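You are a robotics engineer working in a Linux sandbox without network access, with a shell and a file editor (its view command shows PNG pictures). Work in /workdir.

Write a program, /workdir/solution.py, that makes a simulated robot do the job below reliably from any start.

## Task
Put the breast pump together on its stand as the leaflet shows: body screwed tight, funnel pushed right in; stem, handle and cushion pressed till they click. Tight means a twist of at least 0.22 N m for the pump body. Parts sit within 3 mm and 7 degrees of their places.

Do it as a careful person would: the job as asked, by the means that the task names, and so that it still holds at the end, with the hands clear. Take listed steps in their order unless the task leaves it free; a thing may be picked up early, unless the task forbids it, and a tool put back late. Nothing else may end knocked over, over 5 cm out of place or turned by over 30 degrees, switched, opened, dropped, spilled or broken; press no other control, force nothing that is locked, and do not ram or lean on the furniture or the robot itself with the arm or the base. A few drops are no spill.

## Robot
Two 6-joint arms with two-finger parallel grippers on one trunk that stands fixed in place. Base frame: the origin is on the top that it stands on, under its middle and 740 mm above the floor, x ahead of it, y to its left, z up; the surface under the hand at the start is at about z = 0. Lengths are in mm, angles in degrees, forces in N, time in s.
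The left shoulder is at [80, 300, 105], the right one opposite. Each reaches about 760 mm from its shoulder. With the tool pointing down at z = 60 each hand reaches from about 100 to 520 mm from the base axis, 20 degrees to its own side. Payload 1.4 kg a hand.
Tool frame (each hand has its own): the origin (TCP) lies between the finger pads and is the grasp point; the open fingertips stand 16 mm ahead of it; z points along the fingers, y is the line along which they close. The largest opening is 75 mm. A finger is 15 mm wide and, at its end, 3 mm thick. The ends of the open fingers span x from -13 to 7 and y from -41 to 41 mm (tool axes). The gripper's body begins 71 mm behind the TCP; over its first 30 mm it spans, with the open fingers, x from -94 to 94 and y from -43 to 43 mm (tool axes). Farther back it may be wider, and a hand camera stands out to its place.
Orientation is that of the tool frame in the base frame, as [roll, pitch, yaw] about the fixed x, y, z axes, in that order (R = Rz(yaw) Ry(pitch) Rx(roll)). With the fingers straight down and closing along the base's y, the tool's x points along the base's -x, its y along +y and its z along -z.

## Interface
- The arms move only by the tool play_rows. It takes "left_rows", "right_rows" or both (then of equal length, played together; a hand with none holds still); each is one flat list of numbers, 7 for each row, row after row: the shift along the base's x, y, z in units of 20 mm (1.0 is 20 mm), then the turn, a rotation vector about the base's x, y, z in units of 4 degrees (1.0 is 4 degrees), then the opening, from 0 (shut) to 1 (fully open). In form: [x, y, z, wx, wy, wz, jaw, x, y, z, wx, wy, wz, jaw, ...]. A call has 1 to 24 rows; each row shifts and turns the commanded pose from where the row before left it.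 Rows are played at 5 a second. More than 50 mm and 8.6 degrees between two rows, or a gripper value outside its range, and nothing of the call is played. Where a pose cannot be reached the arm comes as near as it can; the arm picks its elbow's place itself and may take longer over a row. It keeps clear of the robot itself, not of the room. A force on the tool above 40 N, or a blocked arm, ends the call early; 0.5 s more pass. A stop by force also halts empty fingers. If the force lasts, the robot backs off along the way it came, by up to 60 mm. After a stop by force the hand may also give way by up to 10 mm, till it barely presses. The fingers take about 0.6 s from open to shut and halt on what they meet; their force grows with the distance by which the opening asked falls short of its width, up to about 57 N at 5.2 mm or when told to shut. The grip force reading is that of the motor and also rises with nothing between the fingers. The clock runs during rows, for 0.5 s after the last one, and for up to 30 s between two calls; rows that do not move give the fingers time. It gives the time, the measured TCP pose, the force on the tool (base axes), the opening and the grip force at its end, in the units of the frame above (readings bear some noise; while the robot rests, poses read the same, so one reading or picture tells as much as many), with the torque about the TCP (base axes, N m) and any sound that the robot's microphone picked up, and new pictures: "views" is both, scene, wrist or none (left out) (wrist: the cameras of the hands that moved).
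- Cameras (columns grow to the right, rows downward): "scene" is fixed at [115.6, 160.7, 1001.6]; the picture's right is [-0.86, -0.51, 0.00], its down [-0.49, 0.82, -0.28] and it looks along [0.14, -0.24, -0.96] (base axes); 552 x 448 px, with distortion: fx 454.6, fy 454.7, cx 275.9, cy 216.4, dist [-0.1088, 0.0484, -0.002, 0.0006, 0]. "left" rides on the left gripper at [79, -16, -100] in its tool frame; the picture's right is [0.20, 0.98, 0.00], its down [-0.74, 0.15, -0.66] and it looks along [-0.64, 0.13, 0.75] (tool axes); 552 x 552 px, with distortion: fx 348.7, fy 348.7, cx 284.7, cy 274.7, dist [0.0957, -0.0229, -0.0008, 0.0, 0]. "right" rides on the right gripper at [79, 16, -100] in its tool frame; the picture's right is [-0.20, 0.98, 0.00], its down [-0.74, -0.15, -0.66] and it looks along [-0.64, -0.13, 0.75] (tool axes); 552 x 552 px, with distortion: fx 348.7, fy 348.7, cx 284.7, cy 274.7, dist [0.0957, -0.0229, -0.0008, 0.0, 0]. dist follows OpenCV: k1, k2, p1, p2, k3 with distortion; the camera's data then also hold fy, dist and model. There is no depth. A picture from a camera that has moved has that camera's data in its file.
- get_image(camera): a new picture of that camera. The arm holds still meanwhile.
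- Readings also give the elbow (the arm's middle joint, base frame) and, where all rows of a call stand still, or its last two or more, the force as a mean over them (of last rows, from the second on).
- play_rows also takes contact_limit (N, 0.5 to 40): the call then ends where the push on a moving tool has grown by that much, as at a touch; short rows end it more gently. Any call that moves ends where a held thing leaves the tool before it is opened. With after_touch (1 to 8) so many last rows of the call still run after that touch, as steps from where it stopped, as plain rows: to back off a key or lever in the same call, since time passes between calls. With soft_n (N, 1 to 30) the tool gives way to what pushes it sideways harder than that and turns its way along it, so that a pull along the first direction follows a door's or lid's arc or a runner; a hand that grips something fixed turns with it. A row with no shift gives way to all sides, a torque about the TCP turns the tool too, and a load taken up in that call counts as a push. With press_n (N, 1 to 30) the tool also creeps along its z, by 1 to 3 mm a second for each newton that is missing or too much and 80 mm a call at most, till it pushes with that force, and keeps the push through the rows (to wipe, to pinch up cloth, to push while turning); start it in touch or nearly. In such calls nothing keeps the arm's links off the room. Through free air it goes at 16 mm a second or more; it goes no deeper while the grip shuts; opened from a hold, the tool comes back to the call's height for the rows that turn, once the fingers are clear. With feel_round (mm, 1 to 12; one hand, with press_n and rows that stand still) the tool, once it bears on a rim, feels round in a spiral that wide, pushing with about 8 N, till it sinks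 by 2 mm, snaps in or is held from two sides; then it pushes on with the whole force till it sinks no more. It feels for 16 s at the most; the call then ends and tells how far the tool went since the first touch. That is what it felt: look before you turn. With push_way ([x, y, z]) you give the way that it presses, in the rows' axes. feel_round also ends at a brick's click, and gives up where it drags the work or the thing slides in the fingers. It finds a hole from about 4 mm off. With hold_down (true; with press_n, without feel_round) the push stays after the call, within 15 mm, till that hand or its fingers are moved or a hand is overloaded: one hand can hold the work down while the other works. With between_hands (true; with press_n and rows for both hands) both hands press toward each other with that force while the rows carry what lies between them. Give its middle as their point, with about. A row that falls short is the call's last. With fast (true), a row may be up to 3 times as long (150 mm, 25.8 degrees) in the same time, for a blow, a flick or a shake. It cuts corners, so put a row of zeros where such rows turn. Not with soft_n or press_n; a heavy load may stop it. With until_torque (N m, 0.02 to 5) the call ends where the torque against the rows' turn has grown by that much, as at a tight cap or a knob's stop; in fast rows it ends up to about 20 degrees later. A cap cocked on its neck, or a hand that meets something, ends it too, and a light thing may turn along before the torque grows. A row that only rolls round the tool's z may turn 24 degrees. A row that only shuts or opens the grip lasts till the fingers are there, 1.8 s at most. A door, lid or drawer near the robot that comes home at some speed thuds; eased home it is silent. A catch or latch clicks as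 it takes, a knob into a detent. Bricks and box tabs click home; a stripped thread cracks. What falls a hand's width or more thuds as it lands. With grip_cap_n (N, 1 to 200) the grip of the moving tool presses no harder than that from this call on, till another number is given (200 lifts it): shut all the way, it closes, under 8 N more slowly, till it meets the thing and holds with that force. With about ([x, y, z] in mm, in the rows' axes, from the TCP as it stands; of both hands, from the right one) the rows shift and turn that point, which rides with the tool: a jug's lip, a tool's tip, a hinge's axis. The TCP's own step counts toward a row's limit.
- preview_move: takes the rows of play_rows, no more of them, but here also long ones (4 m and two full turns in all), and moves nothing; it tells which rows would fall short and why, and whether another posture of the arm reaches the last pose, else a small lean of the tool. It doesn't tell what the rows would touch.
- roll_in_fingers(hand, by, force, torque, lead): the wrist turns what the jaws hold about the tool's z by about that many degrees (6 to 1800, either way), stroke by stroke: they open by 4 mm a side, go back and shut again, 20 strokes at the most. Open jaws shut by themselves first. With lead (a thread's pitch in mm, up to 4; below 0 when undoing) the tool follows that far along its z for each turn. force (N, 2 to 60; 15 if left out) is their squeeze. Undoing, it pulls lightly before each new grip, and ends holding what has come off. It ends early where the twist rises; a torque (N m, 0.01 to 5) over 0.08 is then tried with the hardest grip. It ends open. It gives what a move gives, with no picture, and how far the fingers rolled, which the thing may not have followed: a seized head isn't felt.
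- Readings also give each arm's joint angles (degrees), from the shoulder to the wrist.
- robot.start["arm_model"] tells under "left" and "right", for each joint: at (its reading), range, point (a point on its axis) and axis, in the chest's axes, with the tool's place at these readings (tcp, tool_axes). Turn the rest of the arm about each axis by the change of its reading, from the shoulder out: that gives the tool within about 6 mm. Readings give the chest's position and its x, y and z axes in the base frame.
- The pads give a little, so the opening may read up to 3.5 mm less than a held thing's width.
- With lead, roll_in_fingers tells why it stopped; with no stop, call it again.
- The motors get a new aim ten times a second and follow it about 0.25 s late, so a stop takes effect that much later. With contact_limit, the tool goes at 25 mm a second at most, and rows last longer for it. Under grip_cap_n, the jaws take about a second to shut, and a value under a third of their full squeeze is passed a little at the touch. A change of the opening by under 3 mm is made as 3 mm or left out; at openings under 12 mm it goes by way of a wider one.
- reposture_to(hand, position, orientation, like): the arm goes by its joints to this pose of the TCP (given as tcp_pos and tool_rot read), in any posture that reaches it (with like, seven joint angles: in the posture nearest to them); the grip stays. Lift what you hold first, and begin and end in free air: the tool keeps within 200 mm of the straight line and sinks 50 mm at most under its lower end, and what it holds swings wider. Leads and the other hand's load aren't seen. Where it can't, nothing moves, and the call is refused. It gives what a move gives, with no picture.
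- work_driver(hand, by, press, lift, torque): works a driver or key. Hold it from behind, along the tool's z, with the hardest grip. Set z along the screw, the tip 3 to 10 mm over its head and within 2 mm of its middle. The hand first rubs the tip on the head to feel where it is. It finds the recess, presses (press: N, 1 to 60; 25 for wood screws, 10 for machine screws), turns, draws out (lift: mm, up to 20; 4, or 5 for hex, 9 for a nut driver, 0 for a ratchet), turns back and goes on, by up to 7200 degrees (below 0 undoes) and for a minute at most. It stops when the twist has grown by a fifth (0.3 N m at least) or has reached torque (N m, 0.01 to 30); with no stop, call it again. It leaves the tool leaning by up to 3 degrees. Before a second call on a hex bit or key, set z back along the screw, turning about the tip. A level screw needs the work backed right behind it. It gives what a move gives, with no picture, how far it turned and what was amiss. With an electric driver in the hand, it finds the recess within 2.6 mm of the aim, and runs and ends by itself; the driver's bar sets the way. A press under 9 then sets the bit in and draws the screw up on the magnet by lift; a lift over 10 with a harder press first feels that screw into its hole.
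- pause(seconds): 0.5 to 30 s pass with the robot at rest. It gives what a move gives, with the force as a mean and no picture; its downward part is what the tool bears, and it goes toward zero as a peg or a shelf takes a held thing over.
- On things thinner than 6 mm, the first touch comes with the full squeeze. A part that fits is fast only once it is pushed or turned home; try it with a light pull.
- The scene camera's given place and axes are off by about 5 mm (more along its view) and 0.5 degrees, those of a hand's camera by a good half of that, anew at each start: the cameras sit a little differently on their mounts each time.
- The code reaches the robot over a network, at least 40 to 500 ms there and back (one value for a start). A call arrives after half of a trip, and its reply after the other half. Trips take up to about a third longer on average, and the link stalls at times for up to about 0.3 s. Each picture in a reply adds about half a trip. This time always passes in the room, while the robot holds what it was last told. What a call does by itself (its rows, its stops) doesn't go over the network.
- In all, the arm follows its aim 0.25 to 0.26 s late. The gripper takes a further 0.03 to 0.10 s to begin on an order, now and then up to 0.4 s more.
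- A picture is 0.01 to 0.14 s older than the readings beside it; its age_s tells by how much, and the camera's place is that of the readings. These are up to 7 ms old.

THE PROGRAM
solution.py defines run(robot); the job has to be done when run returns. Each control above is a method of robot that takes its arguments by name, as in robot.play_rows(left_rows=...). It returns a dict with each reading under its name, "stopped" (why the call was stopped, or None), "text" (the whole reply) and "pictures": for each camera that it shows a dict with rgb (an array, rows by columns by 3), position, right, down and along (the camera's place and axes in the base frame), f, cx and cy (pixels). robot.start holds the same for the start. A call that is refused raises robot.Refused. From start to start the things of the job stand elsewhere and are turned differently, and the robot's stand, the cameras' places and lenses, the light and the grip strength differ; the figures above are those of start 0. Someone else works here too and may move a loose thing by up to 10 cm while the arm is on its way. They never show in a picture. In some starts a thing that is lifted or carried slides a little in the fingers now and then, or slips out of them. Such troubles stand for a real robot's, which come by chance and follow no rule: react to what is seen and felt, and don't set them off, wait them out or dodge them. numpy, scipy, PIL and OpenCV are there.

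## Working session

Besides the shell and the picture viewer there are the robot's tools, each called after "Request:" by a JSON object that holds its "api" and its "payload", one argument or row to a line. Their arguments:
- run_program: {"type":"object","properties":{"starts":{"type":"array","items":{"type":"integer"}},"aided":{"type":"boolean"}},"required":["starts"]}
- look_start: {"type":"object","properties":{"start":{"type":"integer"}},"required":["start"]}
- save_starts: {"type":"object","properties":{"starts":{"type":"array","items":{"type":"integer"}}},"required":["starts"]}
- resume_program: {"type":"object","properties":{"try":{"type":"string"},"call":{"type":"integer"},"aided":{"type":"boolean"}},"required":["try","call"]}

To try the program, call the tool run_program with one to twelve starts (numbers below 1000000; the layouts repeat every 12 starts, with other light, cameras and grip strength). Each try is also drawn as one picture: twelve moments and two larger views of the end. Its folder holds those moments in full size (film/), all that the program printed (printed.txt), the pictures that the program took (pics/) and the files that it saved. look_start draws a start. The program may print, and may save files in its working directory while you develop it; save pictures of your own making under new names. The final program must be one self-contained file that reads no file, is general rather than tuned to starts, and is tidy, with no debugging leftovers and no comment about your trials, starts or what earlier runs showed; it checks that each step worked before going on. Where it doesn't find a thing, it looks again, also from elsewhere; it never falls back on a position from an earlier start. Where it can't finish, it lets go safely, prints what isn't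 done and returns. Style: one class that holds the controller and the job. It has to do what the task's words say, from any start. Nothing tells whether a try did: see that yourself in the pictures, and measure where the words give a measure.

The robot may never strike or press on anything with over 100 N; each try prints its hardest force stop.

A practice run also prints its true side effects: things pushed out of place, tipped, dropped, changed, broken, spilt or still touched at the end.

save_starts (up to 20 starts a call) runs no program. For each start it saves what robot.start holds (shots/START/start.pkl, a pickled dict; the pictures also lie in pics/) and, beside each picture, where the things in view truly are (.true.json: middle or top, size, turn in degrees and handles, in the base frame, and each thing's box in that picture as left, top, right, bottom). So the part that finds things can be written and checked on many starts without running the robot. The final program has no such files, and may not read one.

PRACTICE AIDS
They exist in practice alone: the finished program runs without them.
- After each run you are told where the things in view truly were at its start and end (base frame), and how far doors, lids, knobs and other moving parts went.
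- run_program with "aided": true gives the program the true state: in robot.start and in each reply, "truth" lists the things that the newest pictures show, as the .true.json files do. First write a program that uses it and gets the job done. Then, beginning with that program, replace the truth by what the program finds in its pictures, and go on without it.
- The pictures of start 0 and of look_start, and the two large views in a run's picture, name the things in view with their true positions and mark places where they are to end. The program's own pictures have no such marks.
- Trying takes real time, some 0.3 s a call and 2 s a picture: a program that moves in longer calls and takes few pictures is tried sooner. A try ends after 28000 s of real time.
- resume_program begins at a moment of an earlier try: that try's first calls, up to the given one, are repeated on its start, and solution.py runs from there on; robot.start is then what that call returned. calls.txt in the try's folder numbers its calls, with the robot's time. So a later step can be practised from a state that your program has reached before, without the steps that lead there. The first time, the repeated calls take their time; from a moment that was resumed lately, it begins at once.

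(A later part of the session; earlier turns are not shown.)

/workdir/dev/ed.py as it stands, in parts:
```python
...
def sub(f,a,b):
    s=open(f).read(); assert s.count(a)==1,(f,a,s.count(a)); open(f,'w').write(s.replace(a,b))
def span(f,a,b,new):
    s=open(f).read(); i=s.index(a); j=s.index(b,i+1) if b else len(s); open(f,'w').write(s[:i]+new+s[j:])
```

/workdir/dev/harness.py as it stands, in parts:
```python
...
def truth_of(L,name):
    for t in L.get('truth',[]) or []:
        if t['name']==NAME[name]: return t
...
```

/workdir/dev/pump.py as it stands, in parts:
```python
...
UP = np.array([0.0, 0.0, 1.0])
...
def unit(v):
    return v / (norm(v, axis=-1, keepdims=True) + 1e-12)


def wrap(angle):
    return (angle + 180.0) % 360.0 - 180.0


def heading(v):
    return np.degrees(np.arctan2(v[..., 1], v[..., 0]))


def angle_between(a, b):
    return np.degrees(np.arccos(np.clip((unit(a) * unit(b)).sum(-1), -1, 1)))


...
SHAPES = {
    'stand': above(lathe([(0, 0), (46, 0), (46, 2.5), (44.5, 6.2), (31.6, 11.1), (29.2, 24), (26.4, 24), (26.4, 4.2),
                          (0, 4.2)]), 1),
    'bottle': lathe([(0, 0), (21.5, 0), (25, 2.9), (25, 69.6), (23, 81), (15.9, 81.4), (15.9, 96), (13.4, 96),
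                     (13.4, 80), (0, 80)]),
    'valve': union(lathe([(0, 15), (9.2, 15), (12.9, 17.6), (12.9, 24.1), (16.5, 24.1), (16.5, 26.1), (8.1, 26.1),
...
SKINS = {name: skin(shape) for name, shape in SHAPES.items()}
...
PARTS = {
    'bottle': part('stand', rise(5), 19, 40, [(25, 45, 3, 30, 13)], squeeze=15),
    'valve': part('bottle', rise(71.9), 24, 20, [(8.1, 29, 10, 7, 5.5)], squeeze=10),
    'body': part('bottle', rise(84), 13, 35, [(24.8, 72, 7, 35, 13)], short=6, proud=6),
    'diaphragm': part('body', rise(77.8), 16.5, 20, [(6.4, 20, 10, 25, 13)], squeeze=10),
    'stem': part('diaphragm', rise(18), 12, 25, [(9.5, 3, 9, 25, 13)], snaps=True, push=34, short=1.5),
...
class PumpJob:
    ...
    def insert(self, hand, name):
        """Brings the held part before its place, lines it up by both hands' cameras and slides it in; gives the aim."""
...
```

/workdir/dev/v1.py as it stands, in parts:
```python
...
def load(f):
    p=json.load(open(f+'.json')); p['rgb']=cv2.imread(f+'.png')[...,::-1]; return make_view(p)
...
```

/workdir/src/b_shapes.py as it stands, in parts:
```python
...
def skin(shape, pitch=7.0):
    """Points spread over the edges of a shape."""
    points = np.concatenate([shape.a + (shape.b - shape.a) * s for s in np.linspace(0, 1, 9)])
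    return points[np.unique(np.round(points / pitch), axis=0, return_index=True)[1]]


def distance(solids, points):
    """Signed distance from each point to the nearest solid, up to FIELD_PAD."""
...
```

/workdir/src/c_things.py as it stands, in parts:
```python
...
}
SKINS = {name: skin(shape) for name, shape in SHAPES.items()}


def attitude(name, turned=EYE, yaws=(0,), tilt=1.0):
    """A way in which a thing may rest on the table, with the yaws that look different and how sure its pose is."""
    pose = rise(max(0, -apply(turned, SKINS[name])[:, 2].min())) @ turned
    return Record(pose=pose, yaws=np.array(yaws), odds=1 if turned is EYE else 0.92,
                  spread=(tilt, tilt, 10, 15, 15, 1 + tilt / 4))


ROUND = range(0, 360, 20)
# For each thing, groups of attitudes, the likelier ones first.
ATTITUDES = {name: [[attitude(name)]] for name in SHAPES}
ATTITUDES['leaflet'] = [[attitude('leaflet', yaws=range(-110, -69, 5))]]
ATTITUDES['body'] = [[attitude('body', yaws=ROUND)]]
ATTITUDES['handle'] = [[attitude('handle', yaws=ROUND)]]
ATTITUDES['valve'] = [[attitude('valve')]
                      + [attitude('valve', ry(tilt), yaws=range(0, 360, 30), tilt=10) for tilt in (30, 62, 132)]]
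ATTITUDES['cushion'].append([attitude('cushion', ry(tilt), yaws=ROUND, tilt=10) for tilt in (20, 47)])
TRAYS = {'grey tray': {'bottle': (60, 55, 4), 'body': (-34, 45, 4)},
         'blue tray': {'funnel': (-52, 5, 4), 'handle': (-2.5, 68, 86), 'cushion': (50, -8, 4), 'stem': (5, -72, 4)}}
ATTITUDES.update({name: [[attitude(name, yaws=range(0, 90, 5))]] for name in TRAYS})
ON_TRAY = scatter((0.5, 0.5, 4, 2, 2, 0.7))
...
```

```bash
cd /workdir; cat > dev/rests.py <<'E'
from harness import *
from scipy.spatial import ConvexHull
rng=np.random.default_rng(0)
for name in PARTS:
    sh=SHAPES[name]; lo,hi=SKINS[name].min(0)-3,SKINS[name].max(0)+3
    if name=='valve': lo[2]=0
    P=rng.uniform(lo,hi,(400000,3)); d=distance(sh.solids,P); ins=P[(d<0)&(d>-2.5)]; com=ins.mean(0); ins=P[d<0]
    V=np.r_[sh.a,sh.b,ins[:3000]]; V=V[ConvexHull(V).vertices]-com
    # quasi-static: descend the support height from random directions
    D=unit(rng.normal(size=(600,3)))
    for step in np.r_[np.full(120,.03),np.full(60,.01),np.full(40,.003)]:
        c=unit(D[:,None]+step*rng.normal(size=(600,12,3))); c[:,0]=D; h=(c@V.T).max(2); D=c[np.arange(600),h.argmin(1)]
    up=-D; tilt=angle_between(up,UP); spin=wrap(180-heading(up))*(name in('body','handle'))
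    G=[]
    for t,s_,u in zip(tilt,spin,up):
        for g in G:
            if (angle_between(u,g[3])<12 if name in('body','handle') else abs(t-g[1])<6): g[0]+=1; break
        else: G.append([1,t,s_,u])
    print(name,com,[(f'{g[0]/6:.0f}%',round(g[1]),round(g[2])) for g in sorted(G,key=lambda g:-g[0]) if g[0]>8])
E
cd dev; python3 rests.py; grep -E "truly, at the end|handle" ../runs/052_start68/printed.txt | head -3; grep -o "true \[.*" ../runs/052_start68/log.txt | tail -2; python3 - <<'E'
from harness import *
for r in('052_start68','045_start67'):
    calls=pickle.load(open(f'/workdir/runs/{r}/calls.pkl','rb')); print([truth_of(c[2],'handle') for c in calls if truth_of(c[2],'handle')][-1])
E
```

```text
bottle [ 0.1  0.  45.7] [('92%', 90, 0), ('6%', 0, 0), ('2%', 180, 0)]
valve [-0.  -0.  21.3] [('65%', 62, 0), ('30%', 131, 0), ('4%', 180, 0)]
body [-5.6 -0.1 51.9] [('43%', 88, -103), ('43%', 88, 103), ('4%', 84, 0), ('4%', 180, 86), ('2%', 0, -134), ('2%', 125, 180)]
diaphragm [-0.1 -0.  12.2] [('37%', 74, 0), ('35%', 143, 0), ('28%', 0, 0)]
stem [ 0.1  0.  13.6] [('89%', 90, 0), ('9%', 0, 0), ('2%', 179, 0)]
handle [24.1 -0.2 -5.9] [('34%', 92, 74), ('31%', 92, -74), ('14%', 43, -180), ('12%', 157, 0), ('8%', 119, 0)]
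funnel [ 0.  -0.  45.8] [('79%', 74, 0), ('20%', 180, 0)]
cushion [ 0.   0.1 17.5] [('67%', 47, 0), ('28%', 180, 0), ('5%', 0, 0)]
trouble: the handle has got away
trouble: the handle is not where it was
trouble: the handle is not where it was
true [375.0, -490.0, 45.0] z[-22.0, 112.0] t156 y82 err [-17.   24.4   6. ] t0.0 y40
true [375.0, -490.0, 45.0] z[-22.0, 112.0] t156 y82 err [-51.9  25.4   6. ] t0.0 y140
{'name': 'pump handle', 'centre': [375.0, -490.0, 45.0], 'size': [94.0, 49.0, 104.0], 'yaw': 82.0, 'tilt': 156, 'foot_top_z': [-22.0, 112.0]}
{'name': 'pump handle', 'centre': [264.0, 204.0, 145.0], 'size': [94.0, 49.0, 104.0], 'yaw': 80.0, 'tilt': 0, 'foot_top_z': [93.0, 197.0]}
```

```bash
cd /workdir; cp -r src /workdir/dev/src_061; python3 - <<'E'
import sys; sys.path.insert(0,'dev')
from ed import *
sub(c,"SKINS = {name: skin(shape) for name, shape in SHAPES.items()}\n","""SKINS = {name: skin(shape) for name, shape in SHAPES.items()}
BULKS = {**SKINS, 'handle': SKINS['handle'][SKINS['handle'][:, 0] < 25]}
""")
span(c,"ROUND = range(0, 360, 20)","TRAYS = {","""ROUND = range(0, 360, 20)
LOPSIDED = ('body', 'handle')
ATTITUDES = {name: [attitude(name, yaws=ROUND if name in LOPSIDED else (0,))] for name in SHAPES}
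ATTITUDES['leaflet'] = [attitude('leaflet', yaws=range(-110, -69, 5))]
ATTITUDES['valve'] += [attitude('valve', ry(tilt), yaws=range(0, 360, 30), tilt=10) for tilt in (30, 62, 132)]
# The tilts, and for lopsided parts the spins, at which a part comes to rest when it has fallen.
RESTS = {'bottle': [(90, 0)], 'valve': [], 'body': [(88, 103), (88, -103), (84, 0), (180, 0)],
         'diaphragm': [(74, 0), (143, 0)], 'stem': [(90, 0)], 'funnel': [(74, 0), (180, 0)],
         'handle': [(92, 74), (92, -74), (43, 180), (157, 0), (119, 0)], 'cushion': [(20, 0), (47, 0), (180, 0)]}
FALLEN = {name: [attitude(name, ry(tilt) @ rz(spin), yaws=ROUND, tilt=10) for tilt, spin in rests]
          for name, rests in RESTS.items()}
""")
E
grep -n "TRAYS = {" -B3 -A4 src/c_things.py; cat dev/ed.py
```

```text
74-         'handle': [(92, 74), (92, -74), (43, 180), (157, 0), (119, 0)], 'cushion': [(20, 0), (47, 0), (180, 0)]}
75-FALLEN = {name: [attitude(name, ry(tilt) @ rz(spin), yaws=ROUND, tilt=10) for tilt, spin in rests]
76-          for name, rests in RESTS.items()}
77:TRAYS = {'grey tray': {'bottle': (60, 55, 4), 'body': (-34, 45, 4)},
78-         'blue tray': {'funnel': (-52, 5, 4), 'handle': (-2.5, 68, 86), 'cushion': (50, -8, 4), 'stem': (5, -72, 4)}}
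79-ATTITUDES.update({name: [[attitude(name, yaws=range(0, 90, 5))]] for name in TRAYS})
80-ON_TRAY = scatter((0.5, 0.5, 4, 2, 2, 0.7))
81-TABLE = np.stack(np.meshgrid(np.arange(40, 600, 8), np.arange(-620, 640, 8), 0.0), -1).reshape(-1, 3)
c,d,e,f,g=['/workdir/src/'+x for x in('c_things.py','d_pictures.py','e_core.py','f_search.py','g_job.py')]
def sub(f,a,b):
    s=open(f).read(); assert s.count(a)==1,(f,a,s.count(a)); open(f,'w').write(s.replace(a,b))
def span(f,a,b,new):
    s=open(f).read(); i=s.index(a); j=s.index(b,i+1) if b else len(s); open(f,'w').write(s[:i]+new+s[j:])
```

```bash
cd /workdir; diff -r dev/src_061 src; wc -l src/*.py dev/pump.py
```

```text
diff -r dev/src_061/c_things.py src/c_things.py
55a56
> BULKS = {**SKINS, 'handle': SKINS['handle'][SKINS['handle'][:, 0] < 25]}
66,73c67,76
< # For each thing, groups of attitudes, the likelier ones first.
< ATTITUDES = {name: [[attitude(name)]] for name in SHAPES}
< ATTITUDES['leaflet'] = [[attitude('leaflet', yaws=range(-110, -69, 5))]]
< ATTITUDES['body'] = [[attitude('body', yaws=ROUND)]]
< ATTITUDES['handle'] = [[attitude('handle', yaws=ROUND)]]
< ATTITUDES['valve'] = [[attitude('valve')]
<                       + [attitude('valve', ry(tilt), yaws=range(0, 360, 30), tilt=10) for tilt in (30, 62, 132)]]
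< ATTITUDES['cushion'].append([attitude('cushion', ry(tilt), yaws=ROUND, tilt=10) for tilt in (20, 47)])
---
> LOPSIDED = ('body', 'handle')
> ATTITUDES = {name: [attitude(name, yaws=ROUND if name in LOPSIDED else (0,))] for name in SHAPES}
> ATTITUDES['leaflet'] = [attitude('leaflet', yaws=range(-110, -69, 5))]
> ATTITUDES['valve'] += [attitude('valve', ry(tilt), yaws=range(0, 360, 30), tilt=10) for tilt in (30, 62, 132)]
> # The tilts, and for lopsided parts the spins, at which a part comes to rest when it has fallen.
> RESTS = {'bottle': [(90, 0)], 'valve': [], 'body': [(88, 103), (88, -103), (84, 0), (180, 0)],
>          'diaphragm': [(74, 0), (143, 0)], 'stem': [(90, 0)], 'funnel': [(74, 0), (180, 0)],
>          'handle': [(92, 74), (92, -74), (43, 180), (157, 0), (119, 0)], 'cushion': [(20, 0), (47, 0), (180, 0)]}
> FALLEN = {name: [attitude(name, ry(tilt) @ rz(spin), yaws=ROUND, tilt=10) for tilt, spin in rests]
>           for name, rests in RESTS.items()}
   235 src/a_geometry.py
   157 src/b_shapes.py
   155 src/c_things.py
   210 src/d_pictures.py
   450 src/e_core.py
   176 src/f_search.py
   634 src/g_job.py
  2014 dev/pump.py
  4031 total
```

```bash
cd /workdir; cat src/c_things.py
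```

```text
# ---------------------------------------------------------------- the things of the job

PORT = rise(39.9) @ ry(-54.8)
TRAY_FLOOR = 4.0
THREAD, TWIST, TIGHT = 830, 20, 0.36
SCREW_PUSH, FIRM_PUSH = 10, 26


def cup(outer, inner, height):
    return unseen(lathe([(inner, TRAY_FLOOR), (outer, TRAY_FLOOR), (outer, height), (inner, height)], 30))


def tray(*fixtures):
    rims = [moved(box(depth - 3, depth, width - 12, 0, 11), rz(angle))
            for angle, depth, width in ((0, 100, 110), (90, 110, 100), (180, 100, 110), (270, 110, 100))]
    corners = [unseen(moved(box(-7, 7, 7, 0, 11), shift((x, y, 0)))) for x in (-92, 92) for y in (-102, 102)]
    return union(unseen(box(-97, 97, 107, 0, TRAY_FLOOR)), *rims, *corners,
                 *[moved(shape, shift((x, y, 0))) for x, y, shape in fixtures])


def above(shape, height):
    """The shape without its edges up to this height, which its shadow blurs."""
    return with_edges(shape, np.maximum(shape.a[:, 2], shape.b[:, 2]) > height)


SHAPES = {
    'stand': above(lathe([(0, 0), (46, 0), (46, 2.5), (44.5, 6.2), (31.6, 11.1), (29.2, 24), (26.4, 24), (26.4, 4.2),
                          (0, 4.2)]), 1),
    'bottle': lathe([(0, 0), (21.5, 0), (25, 2.9), (25, 69.6), (23, 81), (15.9, 81.4), (15.9, 96), (13.4, 96),
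                     (13.4, 80), (0, 80)]),
    'valve': union(lathe([(0, 15), (9.2, 15), (12.9, 17.6), (12.9, 24.1), (16.5, 24.1), (16.5, 26.1), (8.1, 26.1),
                          (8.1, 35.8), (6.9, 37), (3.9, 37), (3.9, 26.1), (0, 26.1)]),
                   unseen(lathe([(0, 0), (4.5, 0), (8.9, 15), (0, 15)]))),
    'body': union(lathe([(0, 16), (17.2, 16), (17.2, 0), (21.6, 0), (21.6, 13.4), (13.5, 28.6), (13.5, 63.9),
                         (24.8, 76.1), (24.8, 86.1), (21.6, 86.1), (21.6, 93), (20.6, 94), (17.2, 94), (17.2, 76.5),
                         (0, 76.5)]),
                  moved(lathe([(0, 8.5), (14.7, 8.5), (14.7, 53.2), (11.8, 53.2), (11.8, 24), (0, 24)]), PORT),
                  box(20, 29.5, 5.5, 72.6, 85)),
    'diaphragm': lathe([(0, 0), (13.5, 0), (16.9, 4), (16.9, 16.5), (20.5, 16.5), (20.5, 18.5), (6.4, 18.5),
                        (6.4, 28.8), (5.3, 30), (0, 30)]),
    'stem': lathe([(0, 12), (6.7, 12), (6.7, 0), (9.5, 0), (9.5, 15.5), (4, 18.5), (4, 27.6), (6.1, 28.8), (6.1, 31.8),
                   (5.2, 33), (0, 33)]),
    'handle': union(lathe([(21.8, 0), (24.5, 0), (24.5, 10.7), (22.3, 16.6), (19.5, 19.8), (12.4, 21.8), (9.9, 21.8),
                           (9.9, 19), (21.8, 9)]),
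                    bar((22.5, 12.6), (43.6, 5.4), 6.3, 9.4), bar((41.7, 8), (57.7, -20.3), 5.7, 9.4),
                    bar((57.7, -20.3), (65.1, -80.8), 5.7, 9.4)),
    'funnel': lathe([(8.2, 0), (10.7, 0), (10.7, 25.5), (13.2, 25.5), (13.2, 47.6), (29.8, 67.1), (29.8, 70),
                     (26.8, 70), (10.6, 47.5), (10.6, 27.4), (8.2, 27.4)]),
    'cushion': lathe([(8, 0), (10, 0), (27.5, 21.1), (29.5, 21.1), (29.5, 27.4), (29.2, 29), (24.5, 29), (8, 3)]),
    'grey tray': tray((2, -51, cup(16, 12, 31)), (-34, 45, cup(7.2, 0, 18))),
    'blue tray': tray((-52, 5, cup(14.3, 11.5, 18.5)), (-2, 68, cup(7.7, 0, 106)), (50, -8, cup(7.2, 0, 16))),
    'leaflet': moved(union(prism([(-95, 1), (-92, 0), (60, 260), (57, 261)], 210),
                           unseen(prism([(-90, 0), (96, 0), (60, 255)], 200))), rz(90)),
}
SKINS = {name: skin(shape) for name, shape in SHAPES.items()}
BULKS = {**SKINS, 'handle': SKINS['handle'][SKINS['handle'][:, 0] < 25]}


def attitude(name, turned=EYE, yaws=(0,), tilt=1.0):
    """A way in which a thing may rest on the table, with the yaws that look different and how sure its pose is."""
    pose = rise(max(0, -apply(turned, SKINS[name])[:, 2].min())) @ turned
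    return Record(pose=pose, yaws=np.array(yaws), odds=1 if turned is EYE else 0.92,
                  spread=(tilt, tilt, 10, 15, 15, 1 + tilt / 4))


ROUND = range(0, 360, 20)
LOPSIDED = ('body', 'handle')
ATTITUDES = {name: [attitude(name, yaws=ROUND if name in LOPSIDED else (0,))] for name in SHAPES}
ATTITUDES['leaflet'] = [attitude('leaflet', yaws=range(-110, -69, 5))]
ATTITUDES['valve'] += [attitude('valve', ry(tilt), yaws=range(0, 360, 30), tilt=10) for tilt in (30, 62, 132)]
# The tilts, and for lopsided parts the spins, at which a part comes to rest when it has fallen.
RESTS = {'bottle': [(90, 0)], 'valve': [], 'body': [(88, 103), (88, -103), (84, 0), (180, 0)],
         'diaphragm': [(74, 0), (143, 0)], 'stem': [(90, 0)], 'funnel': [(74, 0), (180, 0)],
         'handle': [(92, 74), (92, -74), (43, 180), (157, 0), (119, 0)], 'cushion': [(20, 0), (47, 0), (180, 0)]}
FALLEN = {name: [attitude(name, ry(tilt) @ rz(spin), yaws=ROUND, tilt=10) for tilt, spin in rests]
          for name, rests in RESTS.items()}
TRAYS = {'grey tray': {'bottle': (60, 55, 4), 'body': (-34, 45, 4)},
         'blue tray': {'funnel': (-52, 5, 4), 'handle': (-2.5, 68, 86), 'cushion': (50, -8, 4), 'stem': (5, -72, 4)}}
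ATTITUDES.update({name: [[attitude(name, yaws=range(0, 90, 5))]] for name in TRAYS})
ON_TRAY = scatter((0.5, 0.5, 4, 2, 2, 0.7))
TABLE = np.stack(np.meshgrid(np.arange(40, 600, 8), np.arange(-620, 640, 8), 0.0), -1).reshape(-1, 3)
FAR_SIDE = np.stack(np.meshgrid(np.arange(440, 720, 20), np.arange(-360, 420, 20), 0.0), -1).reshape(-1, 3)
LOOKOUTS = np.array([(x, y, 0.0) for x in (280, 130, 420) for y in (300, -280, 20, 520, -500)])
LEAST_MERIT = {'grey tray': 0.28, 'blue tray': 0.28, 'leaflet': 0.7}
TABLE_TINT = np.array([-0.05, -0.07], np.float32)
TINTS = {'stand': (0.15, 0.31), 'handle': (0.15, 0.31), 'valve': (0.09, -0.56), 'diaphragm': (-0.22, 0),
         'cushion': (0.28, 0.04), 'blue tray': (-0.15, 0.12)}


def part(on, seat, depth, lift, bands, squeeze=200, floppy=False, keyed=False, snaps=False, push=0, short=0, proud=0):
    return Record(**locals())


# For each part, in the leaflet's order: what it goes on, its pose there, how deep it goes in, how far it is lifted at
# first, and the round bands it may be held by (radius, lowest height for the fingers, place on the pads, best lean of
# the tool, room beside the open fingers). A soft part bears only so much squeeze. A part is first set down short of
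# its place, and then may need a push; a threaded one stands proud till it is turned.
PARTS = {
    'bottle': part('stand', rise(5), 19, 40, [(25, 45, 3, 30, 13)], squeeze=15),
    'valve': part('bottle', rise(71.9), 24, 20, [(8.1, 29, 10, 7, 5.5)], squeeze=10),
    'body': part('bottle', rise(84), 13, 35, [(24.8, 72, 7, 35, 13)], short=6, proud=6),
    'diaphragm': part('body', rise(77.8), 16.5, 20, [(6.4, 20, 10, 25, 13)], squeeze=10),
    'stem': part('diaphragm', rise(18), 12, 25, [(9.5, 3, 9, 25, 13)], snaps=True, push=34, short=1.5),
    'handle': part('body', rise(86.1), 12, 25, [(24.5, 1, 9, 25, 13)], keyed=True, snaps=True, push=34, short=1.5),
    'funnel': part('body', PORT @ rise(27.8), 26, 20, [(29.8, 60, 8, 0, 13)], push=26, short=18),
    'cushion': part('funnel', rise(49.5), 13, 20, [(29.5, 19.5, 10, 0, 13)], squeeze=9, floppy=True, snaps=True,
                    short=6),
}
SPINS = np.arange(0, 360, 10)
FORCES = (4, 4, 4, 8, 12, 16, 19, 22, 24, 26, 28, 30, 32, 34)


def grips_of(name, bands, leans=range(-42, 85, 7)):
    """Tool poses in a part's frame, a row for each band and lean and a column for each spin, with their costs."""
    rows, sink = [], PARTS[name].proud / 3
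    for radius, lowest, pad, best, play in bands:
        middle = (np.interp(pad, FINGER[:, 0], FINGER[:, 1]) + np.interp(pad, FINGER[:, 0], FINGER[:, 2])) / 2
        opening = min(FULL_GAP, 2 * (radius + play))
        for lean in leans:
            T = aimed(0, lean) @ shift((-middle, 0, -pad))
            T = rz(SPINS) @ rise(lowest - apply(T, [(6.4, 0, 15.5), (-4.1, 0, 15.5), (-14.5, 0, 6.5)])[:, 2].min()) @ T
            room = np.full(len(SPINS), np.inf)
            for gap, height in [(2 * radius + 2, 0), (2 * radius + 2, -sink)] + [(opening, h) for h in (0, 8, 16)]:
                balls = np.r_[hand_balls('left', gap), CAMERA_BALLS]
                away = distance(SHAPES[name].solids, apply(rise(height) @ T, balls[:, :3]).reshape(-1, 3))
                room = np.minimum(room, (away.reshape(len(SPINS), -1) - balls[:, 3]).min(1))
            if room.max() > 0:
                cost = 0 if best is None else ((lean - best) / 25) ** 2
                rows.append((T, np.where(room > 0, cost, np.inf), [2 * radius], [opening]))
    poses, costs, widths, openings = (np.array(column) for column in zip(*rows))
    return Record(pose=poses, cost=costs, width=widths, opening=openings)


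GRIPS = {name: grips_of(name, part.bands) for name, part in PARTS.items()}
SIDE_HOLD = grips_of('bottle', [(25, 62, 12, None, 13)], (-74, -70, -65, -60, 65, 70, 74))

# The valve between the fingertips at its flange, from any side.
FLANGE = rise(25)
PINCH_LEANS = np.arange(-175, 180, 5)[:, None]
PINCH = Record(pose=rz(SPINS) @ FLANGE @ aimed(0, PINCH_LEANS) @ shift((2, 0, -10)), width=33.0 + 0 * PINCH_LEANS,
               opening=46.0 + 0 * PINCH_LEANS)

# Half-open fingertips inside the cushion's cone, which centres them.
POKE_LEANS = np.arange(0, 43, 7)[:, None]
POKE = Record(pose=rz(SPINS) @ shift((-3.9, 0, 16)) @ aimed(0, POKE_LEANS) @ shift((-4.9, 0, -14.2)),
              cost=((POKE_LEANS - 14) / 25) ** 2, width=33.0 + 0 * POKE_LEANS, opening=33.0 + 0 * POKE_LEANS)
NUDGES = shift([(0, 0, 0), (0, 0, 0), (1.2, 0, 0), (-1.2, 0, 0), (0, 1.2, 0), (0, -1.2, 0)])
TRIES = 6
ROCKERS = ('bottle', 'funnel')  # these sit loosely in their places
ROCKING = (8, 0, 3)  # how far across, along and in tilt the bottle's top may be from where it was last seen


def brace(way):
    """The force on the cap that balances a newton pushed into the port this way."""
    return way * (-0.68, -0.68, 0.6)
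```

```bash
cd /workdir; cat src/f_search.py
```

```text
    # ------------------------------------------------------------ finding things

    def bare(self, view, sought):
        """Which pixels show neither an arm nor another known thing that stands up from the table."""
        W, mask = inv(self.where(view.camera)), np.ones(view.image.shape[:2], np.uint8)
        balls = self.cover(view, None).balls
        for (x, y), ball in zip(project(view, balls[:, :3]), balls):
            if norm(ball[:2]) < 1.3 * ball[2]:
                cv2.circle(mask, (int(x), int(y)), int(view.focal[0] * ball[3] / ball[2]), 0, -1)
        for name in self.things():
            points = apply(W @ self.where(name), SKINS[name])
            if name not in (sought, *TRAYS) and points[:, 2].max() > 20:
                cv2.fillConvexPoly(mask, cv2.convexHull(project(view, points[points[:, 2] > 20]).astype(np.int32)), 0)
        return mask.astype(np.float32)

    def merit(self, view, name, fit):
        """How well a fit explains the picture, by its edges and by the colour inside them."""
        if fit.shown < 0.35:
            return 0.0
        pixels, covered = silhouette(view, SHAPES[name], fit.pose, SKINS[name])
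        load = self.solids([thing for thing in self.riding_on(name) if thing != name], fit.pose @ inv(self.where(name)))
        free = sample(view.bare, pixels) * ~hidden(load, np.zeros(3), 3000 * rays(view, pixels))
        match = sample(likeness(view, name), pixels)
        inside, outside = (match[k] @ free[k] / max(free[k].sum(), 1) for k in (covered, ~covered))
        return fit.quality * np.minimum(1, (inside / 0.6, 1.2 - outside * (name in TINTS), 0.6 + fit.shown / 2)).prod()

    def try_pose(self, view, name, parent, local, spread):
        """Fits a thing that is supposed to be at this pose."""
        plan = self.imagined()
        plan.put(name, parent, local, spread)
        C, J = plan.relative(name, view.camera)
        reaches = (8, *REACHES) if np.ptp(SKINS[name]) > 200 else REACHES
        freedom = 4 * J @ plan.cov @ J.T + scatter((1,) * 6)
        fit = refine(view, SHAPES[name], C, C, freedom, plan.cover(view, name), reaches)
        fit.merit, fit.guess = plan.merit(view, name, fit), (parent, local, spread)
        return fit

    def floor(self, point):
        """The tray under a point, if there is one, and the height of what a thing would rest on there."""
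        for name in TRAYS:
            if name in self.things() and (np.abs(apply(inv(self.where(name)), point)[:2]) < (97, 107)).all():
                return name, TRAY_FLOOR
        return None, 0.0

    def guesses(self, view, name, attitude):
        """Poses at which a thing in this attitude may stand, by its colour and then by its outline."""
        camera, middle, found = self.where(view.camera), apply(attitude.pose, SKINS[name].mean(0)), []
        W, cover, radius = inv(camera), self.cover(view, name), 0.3 * np.sort(np.ptp(SKINS[name], axis=0))[1]
        places = (FAR_SIDE if name == 'leaflet' else TABLE) + UP * middle[2]
        for place in coloured_spots(view, name, W, places, radius):
            span = (radius + 10) * view.focal[0] / apply(W, place)[2]
            for T in shift(place) @ rz(attitude.yaws) @ shift(-middle) @ attitude.pose:
                for score, C in slide(view, SHAPES[name], W @ T, span, cover, depths=(1.0,), keep=1):
                    ray = apply(camera @ C, SKINS[name].mean(0)) - camera[:3, 3]
                    spot = camera[:3, 3] + ray * (middle[2] - camera[2, 3]) / ray[2]
                    found.append((score, shift(spot - place + UP * (name in PARTS) * self.floor(spot)[1]) @ T))
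        poses = []
        for _, T in sorted(found, key=lambda guess: -guess[0]):
            if len(poses) < 12 and sum(norm((T - other)[:3, 3]) < radius for other in poses) < 4:
                poses.append(T)
        return poses

    def turned_by_load(self, view, name, fit):
        """The fit of a tray, turned so that what belongs on it shows in its place; None if that isn't plain."""
        load, options = [part for part in PARTS if self.nodes[part].parent == name and self.nodes[part].known], []
        parent, local, spread = fit.guess
        for angle in range(0, 360, 90):
            turned = self.try_pose(view, name, parent, local @ rz(angle), spread)
            if turned.merit > 0.7 * fit.merit:
                plan = self.imagined()
                plan.accept(view, name, turned)
                merits = [plan.try_pose(view, part, name, self.nodes[part].local, ON_TRAY).merit for part in load]
                change = angle_between((local @ rz(angle))[:3, 0], self.nodes[name].local[:3, 0])
                as_before = name in self.met and change < 45 and turned.merit > 0.4
                options.append((sum(max(merit - 0.3, 0) for merit in merits) + 0.5 * as_before, turned))
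        options.sort(key=lambda option: -option[0])
        return options[0][1] if options and options[0][0] > 0.2 + sum(option[0] for option in options[1:2]) else None

    def accept(self, view, name, fit):
        self.put(name, *fit.guess)
        self.take_in(view, name, fit)
        tray = self.floor(self.where(name)[:3, 3])[0]
        if name in PARTS and tray:
            self.attach(name, tray)

    def candidates(self, view, name):
        """Lists of fits for a thing, the likelier ones first."""
        node = self.nodes[name]
        fits = [self.try_pose(view, name, node.parent, node.local, ON_TRAY)] if name in self.met else []
        yield [fit for fit in fits if fit.merit > 0.62]
        for attitudes in ATTITUDES[name]:
            for attitude in attitudes:
                for T in self.guesses(view, name, attitude):
                    T = T @ rz(heading(node.local[:3, 0]) * (name == 'stand'))
                    fits.append(self.try_pose(view, name, None, T, scatter(attitude.spread, inv(T) @ shift(T[:3, 3]))))
                    fits[-1].merit *= attitude.odds
            yield fits
            fits = []

    def find(self, view, name, least_merit):
        """The fit of a thing anywhere in a picture but where a closer look has ruled it out, or None."""
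        white_balance(view, np.median(self.table_colours[view.camera], 0))
        view.bare = self.bare(view, name)
        barred = [point for thing, point in self.ruled_out if thing == name and view.camera == 'scene camera']
        for fits in self.candidates(view, name):
            for fit in sorted(fits, key=lambda f: -f.merit):
                point = apply(self.where(view.camera) @ fit.pose, SKINS[name].mean(0))
                if fit.merit > least_merit and all(norm(point - other) > 25 for other in barred):
                    barred.append(point)
                    fit = self.turned_by_load(view, name, fit) if name in TRAYS else fit
                    if fit:
                        return fit
        return None

    def examine(self, hand, name):
        """Takes a close look at a loose part; one that was found from afar may turn out to rest in another attitude."""
        if self.go_to_see(hand, self.middle(name), 200):
            view = self.picture(hand)
            fit = self.find(view, name, 0.42) if name in self.met else None
            if fit and norm(apply(self.where(view.camera) @ fit.pose, SKINS[name].mean(0)) - self.middle(name)) < 30:
                self.accept(view, name, fit)
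            elif self.measure(view, name) is False:
                self.miss(name)

    def missing(self):
        return [name for name in ('leaflet', 'blue tray', 'grey tray', 'stand', *PARTS) if not self.nodes[name].known]

    def search(self, view, least_merit=0.48):
        for name in ('stand', *TRAYS):
            if name in self.things():
                self.measure(view, name)
        for name in self.missing():
            placed = all(self.nodes[thing].known for thing in self.lineage(name)[1:])
            fit = self.find(view, name, LEAST_MERIT.get(name, least_merit)) if placed else None
            if fit:
                self.accept(view, name, fit)
                self.met.add(name)

    def survey(self):
        """Searches for what is missing from one place after another, and takes a poorer fit as it goes on."""
        last_seen = [self.middle(name) * (1, 1, 0) for name in self.missing() if name in self.met]
        for k, point in enumerate([*last_seen[:2], *LOOKOUTS]):
            if not self.missing():
                break
            for hand in sorted(SIDE, key=lambda h: norm(SHOULDER[h] - point) + 200 * bool(self.arms[h].held)):
                self.rest(OTHER[hand], point)
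                if self.go_to_see(hand, point, 340):
                    for camera in (hand, 'scene'):
                        if self.missing():
                            self.search(self.picture(camera), max(0.48 - 0.01 * k, 0.4))
                    break
        lacking = [name for name in self.missing() if name != 'leaflet']
        if lacking:
            raise Trouble(f'the {lacking[0]} is nowhere to be seen')

    def miss(self, name):
        """Gives up the place of a thing that does not show there, and of what it stands on."""
        things = [thing for thing in self.lineage(name) if thing in SHAPES]
        self.ruled_out += [(name, self.middle(name))] * (name not in self.seated)
        self.met.update(things)
        for thing in things:
            self.nodes[thing].known = thing in self.seated
        raise Trouble(f'the {name} is not where it was')

    def glance(self):
        """Checks with the fixed camera that nothing big has been moved, and searches for whatever is missing."""
        view = self.picture('scene')
        for name in ('stand', *TRAYS):
            fit = self.fit(view, name) if name in self.things() else None
            if fit and fit.shown > 0.5 and fit.quality < 0.33:
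                self.nodes[name].known = False
        if set(self.missing()) - {'leaflet'}:
            self.search(view)
            self.survey()
```

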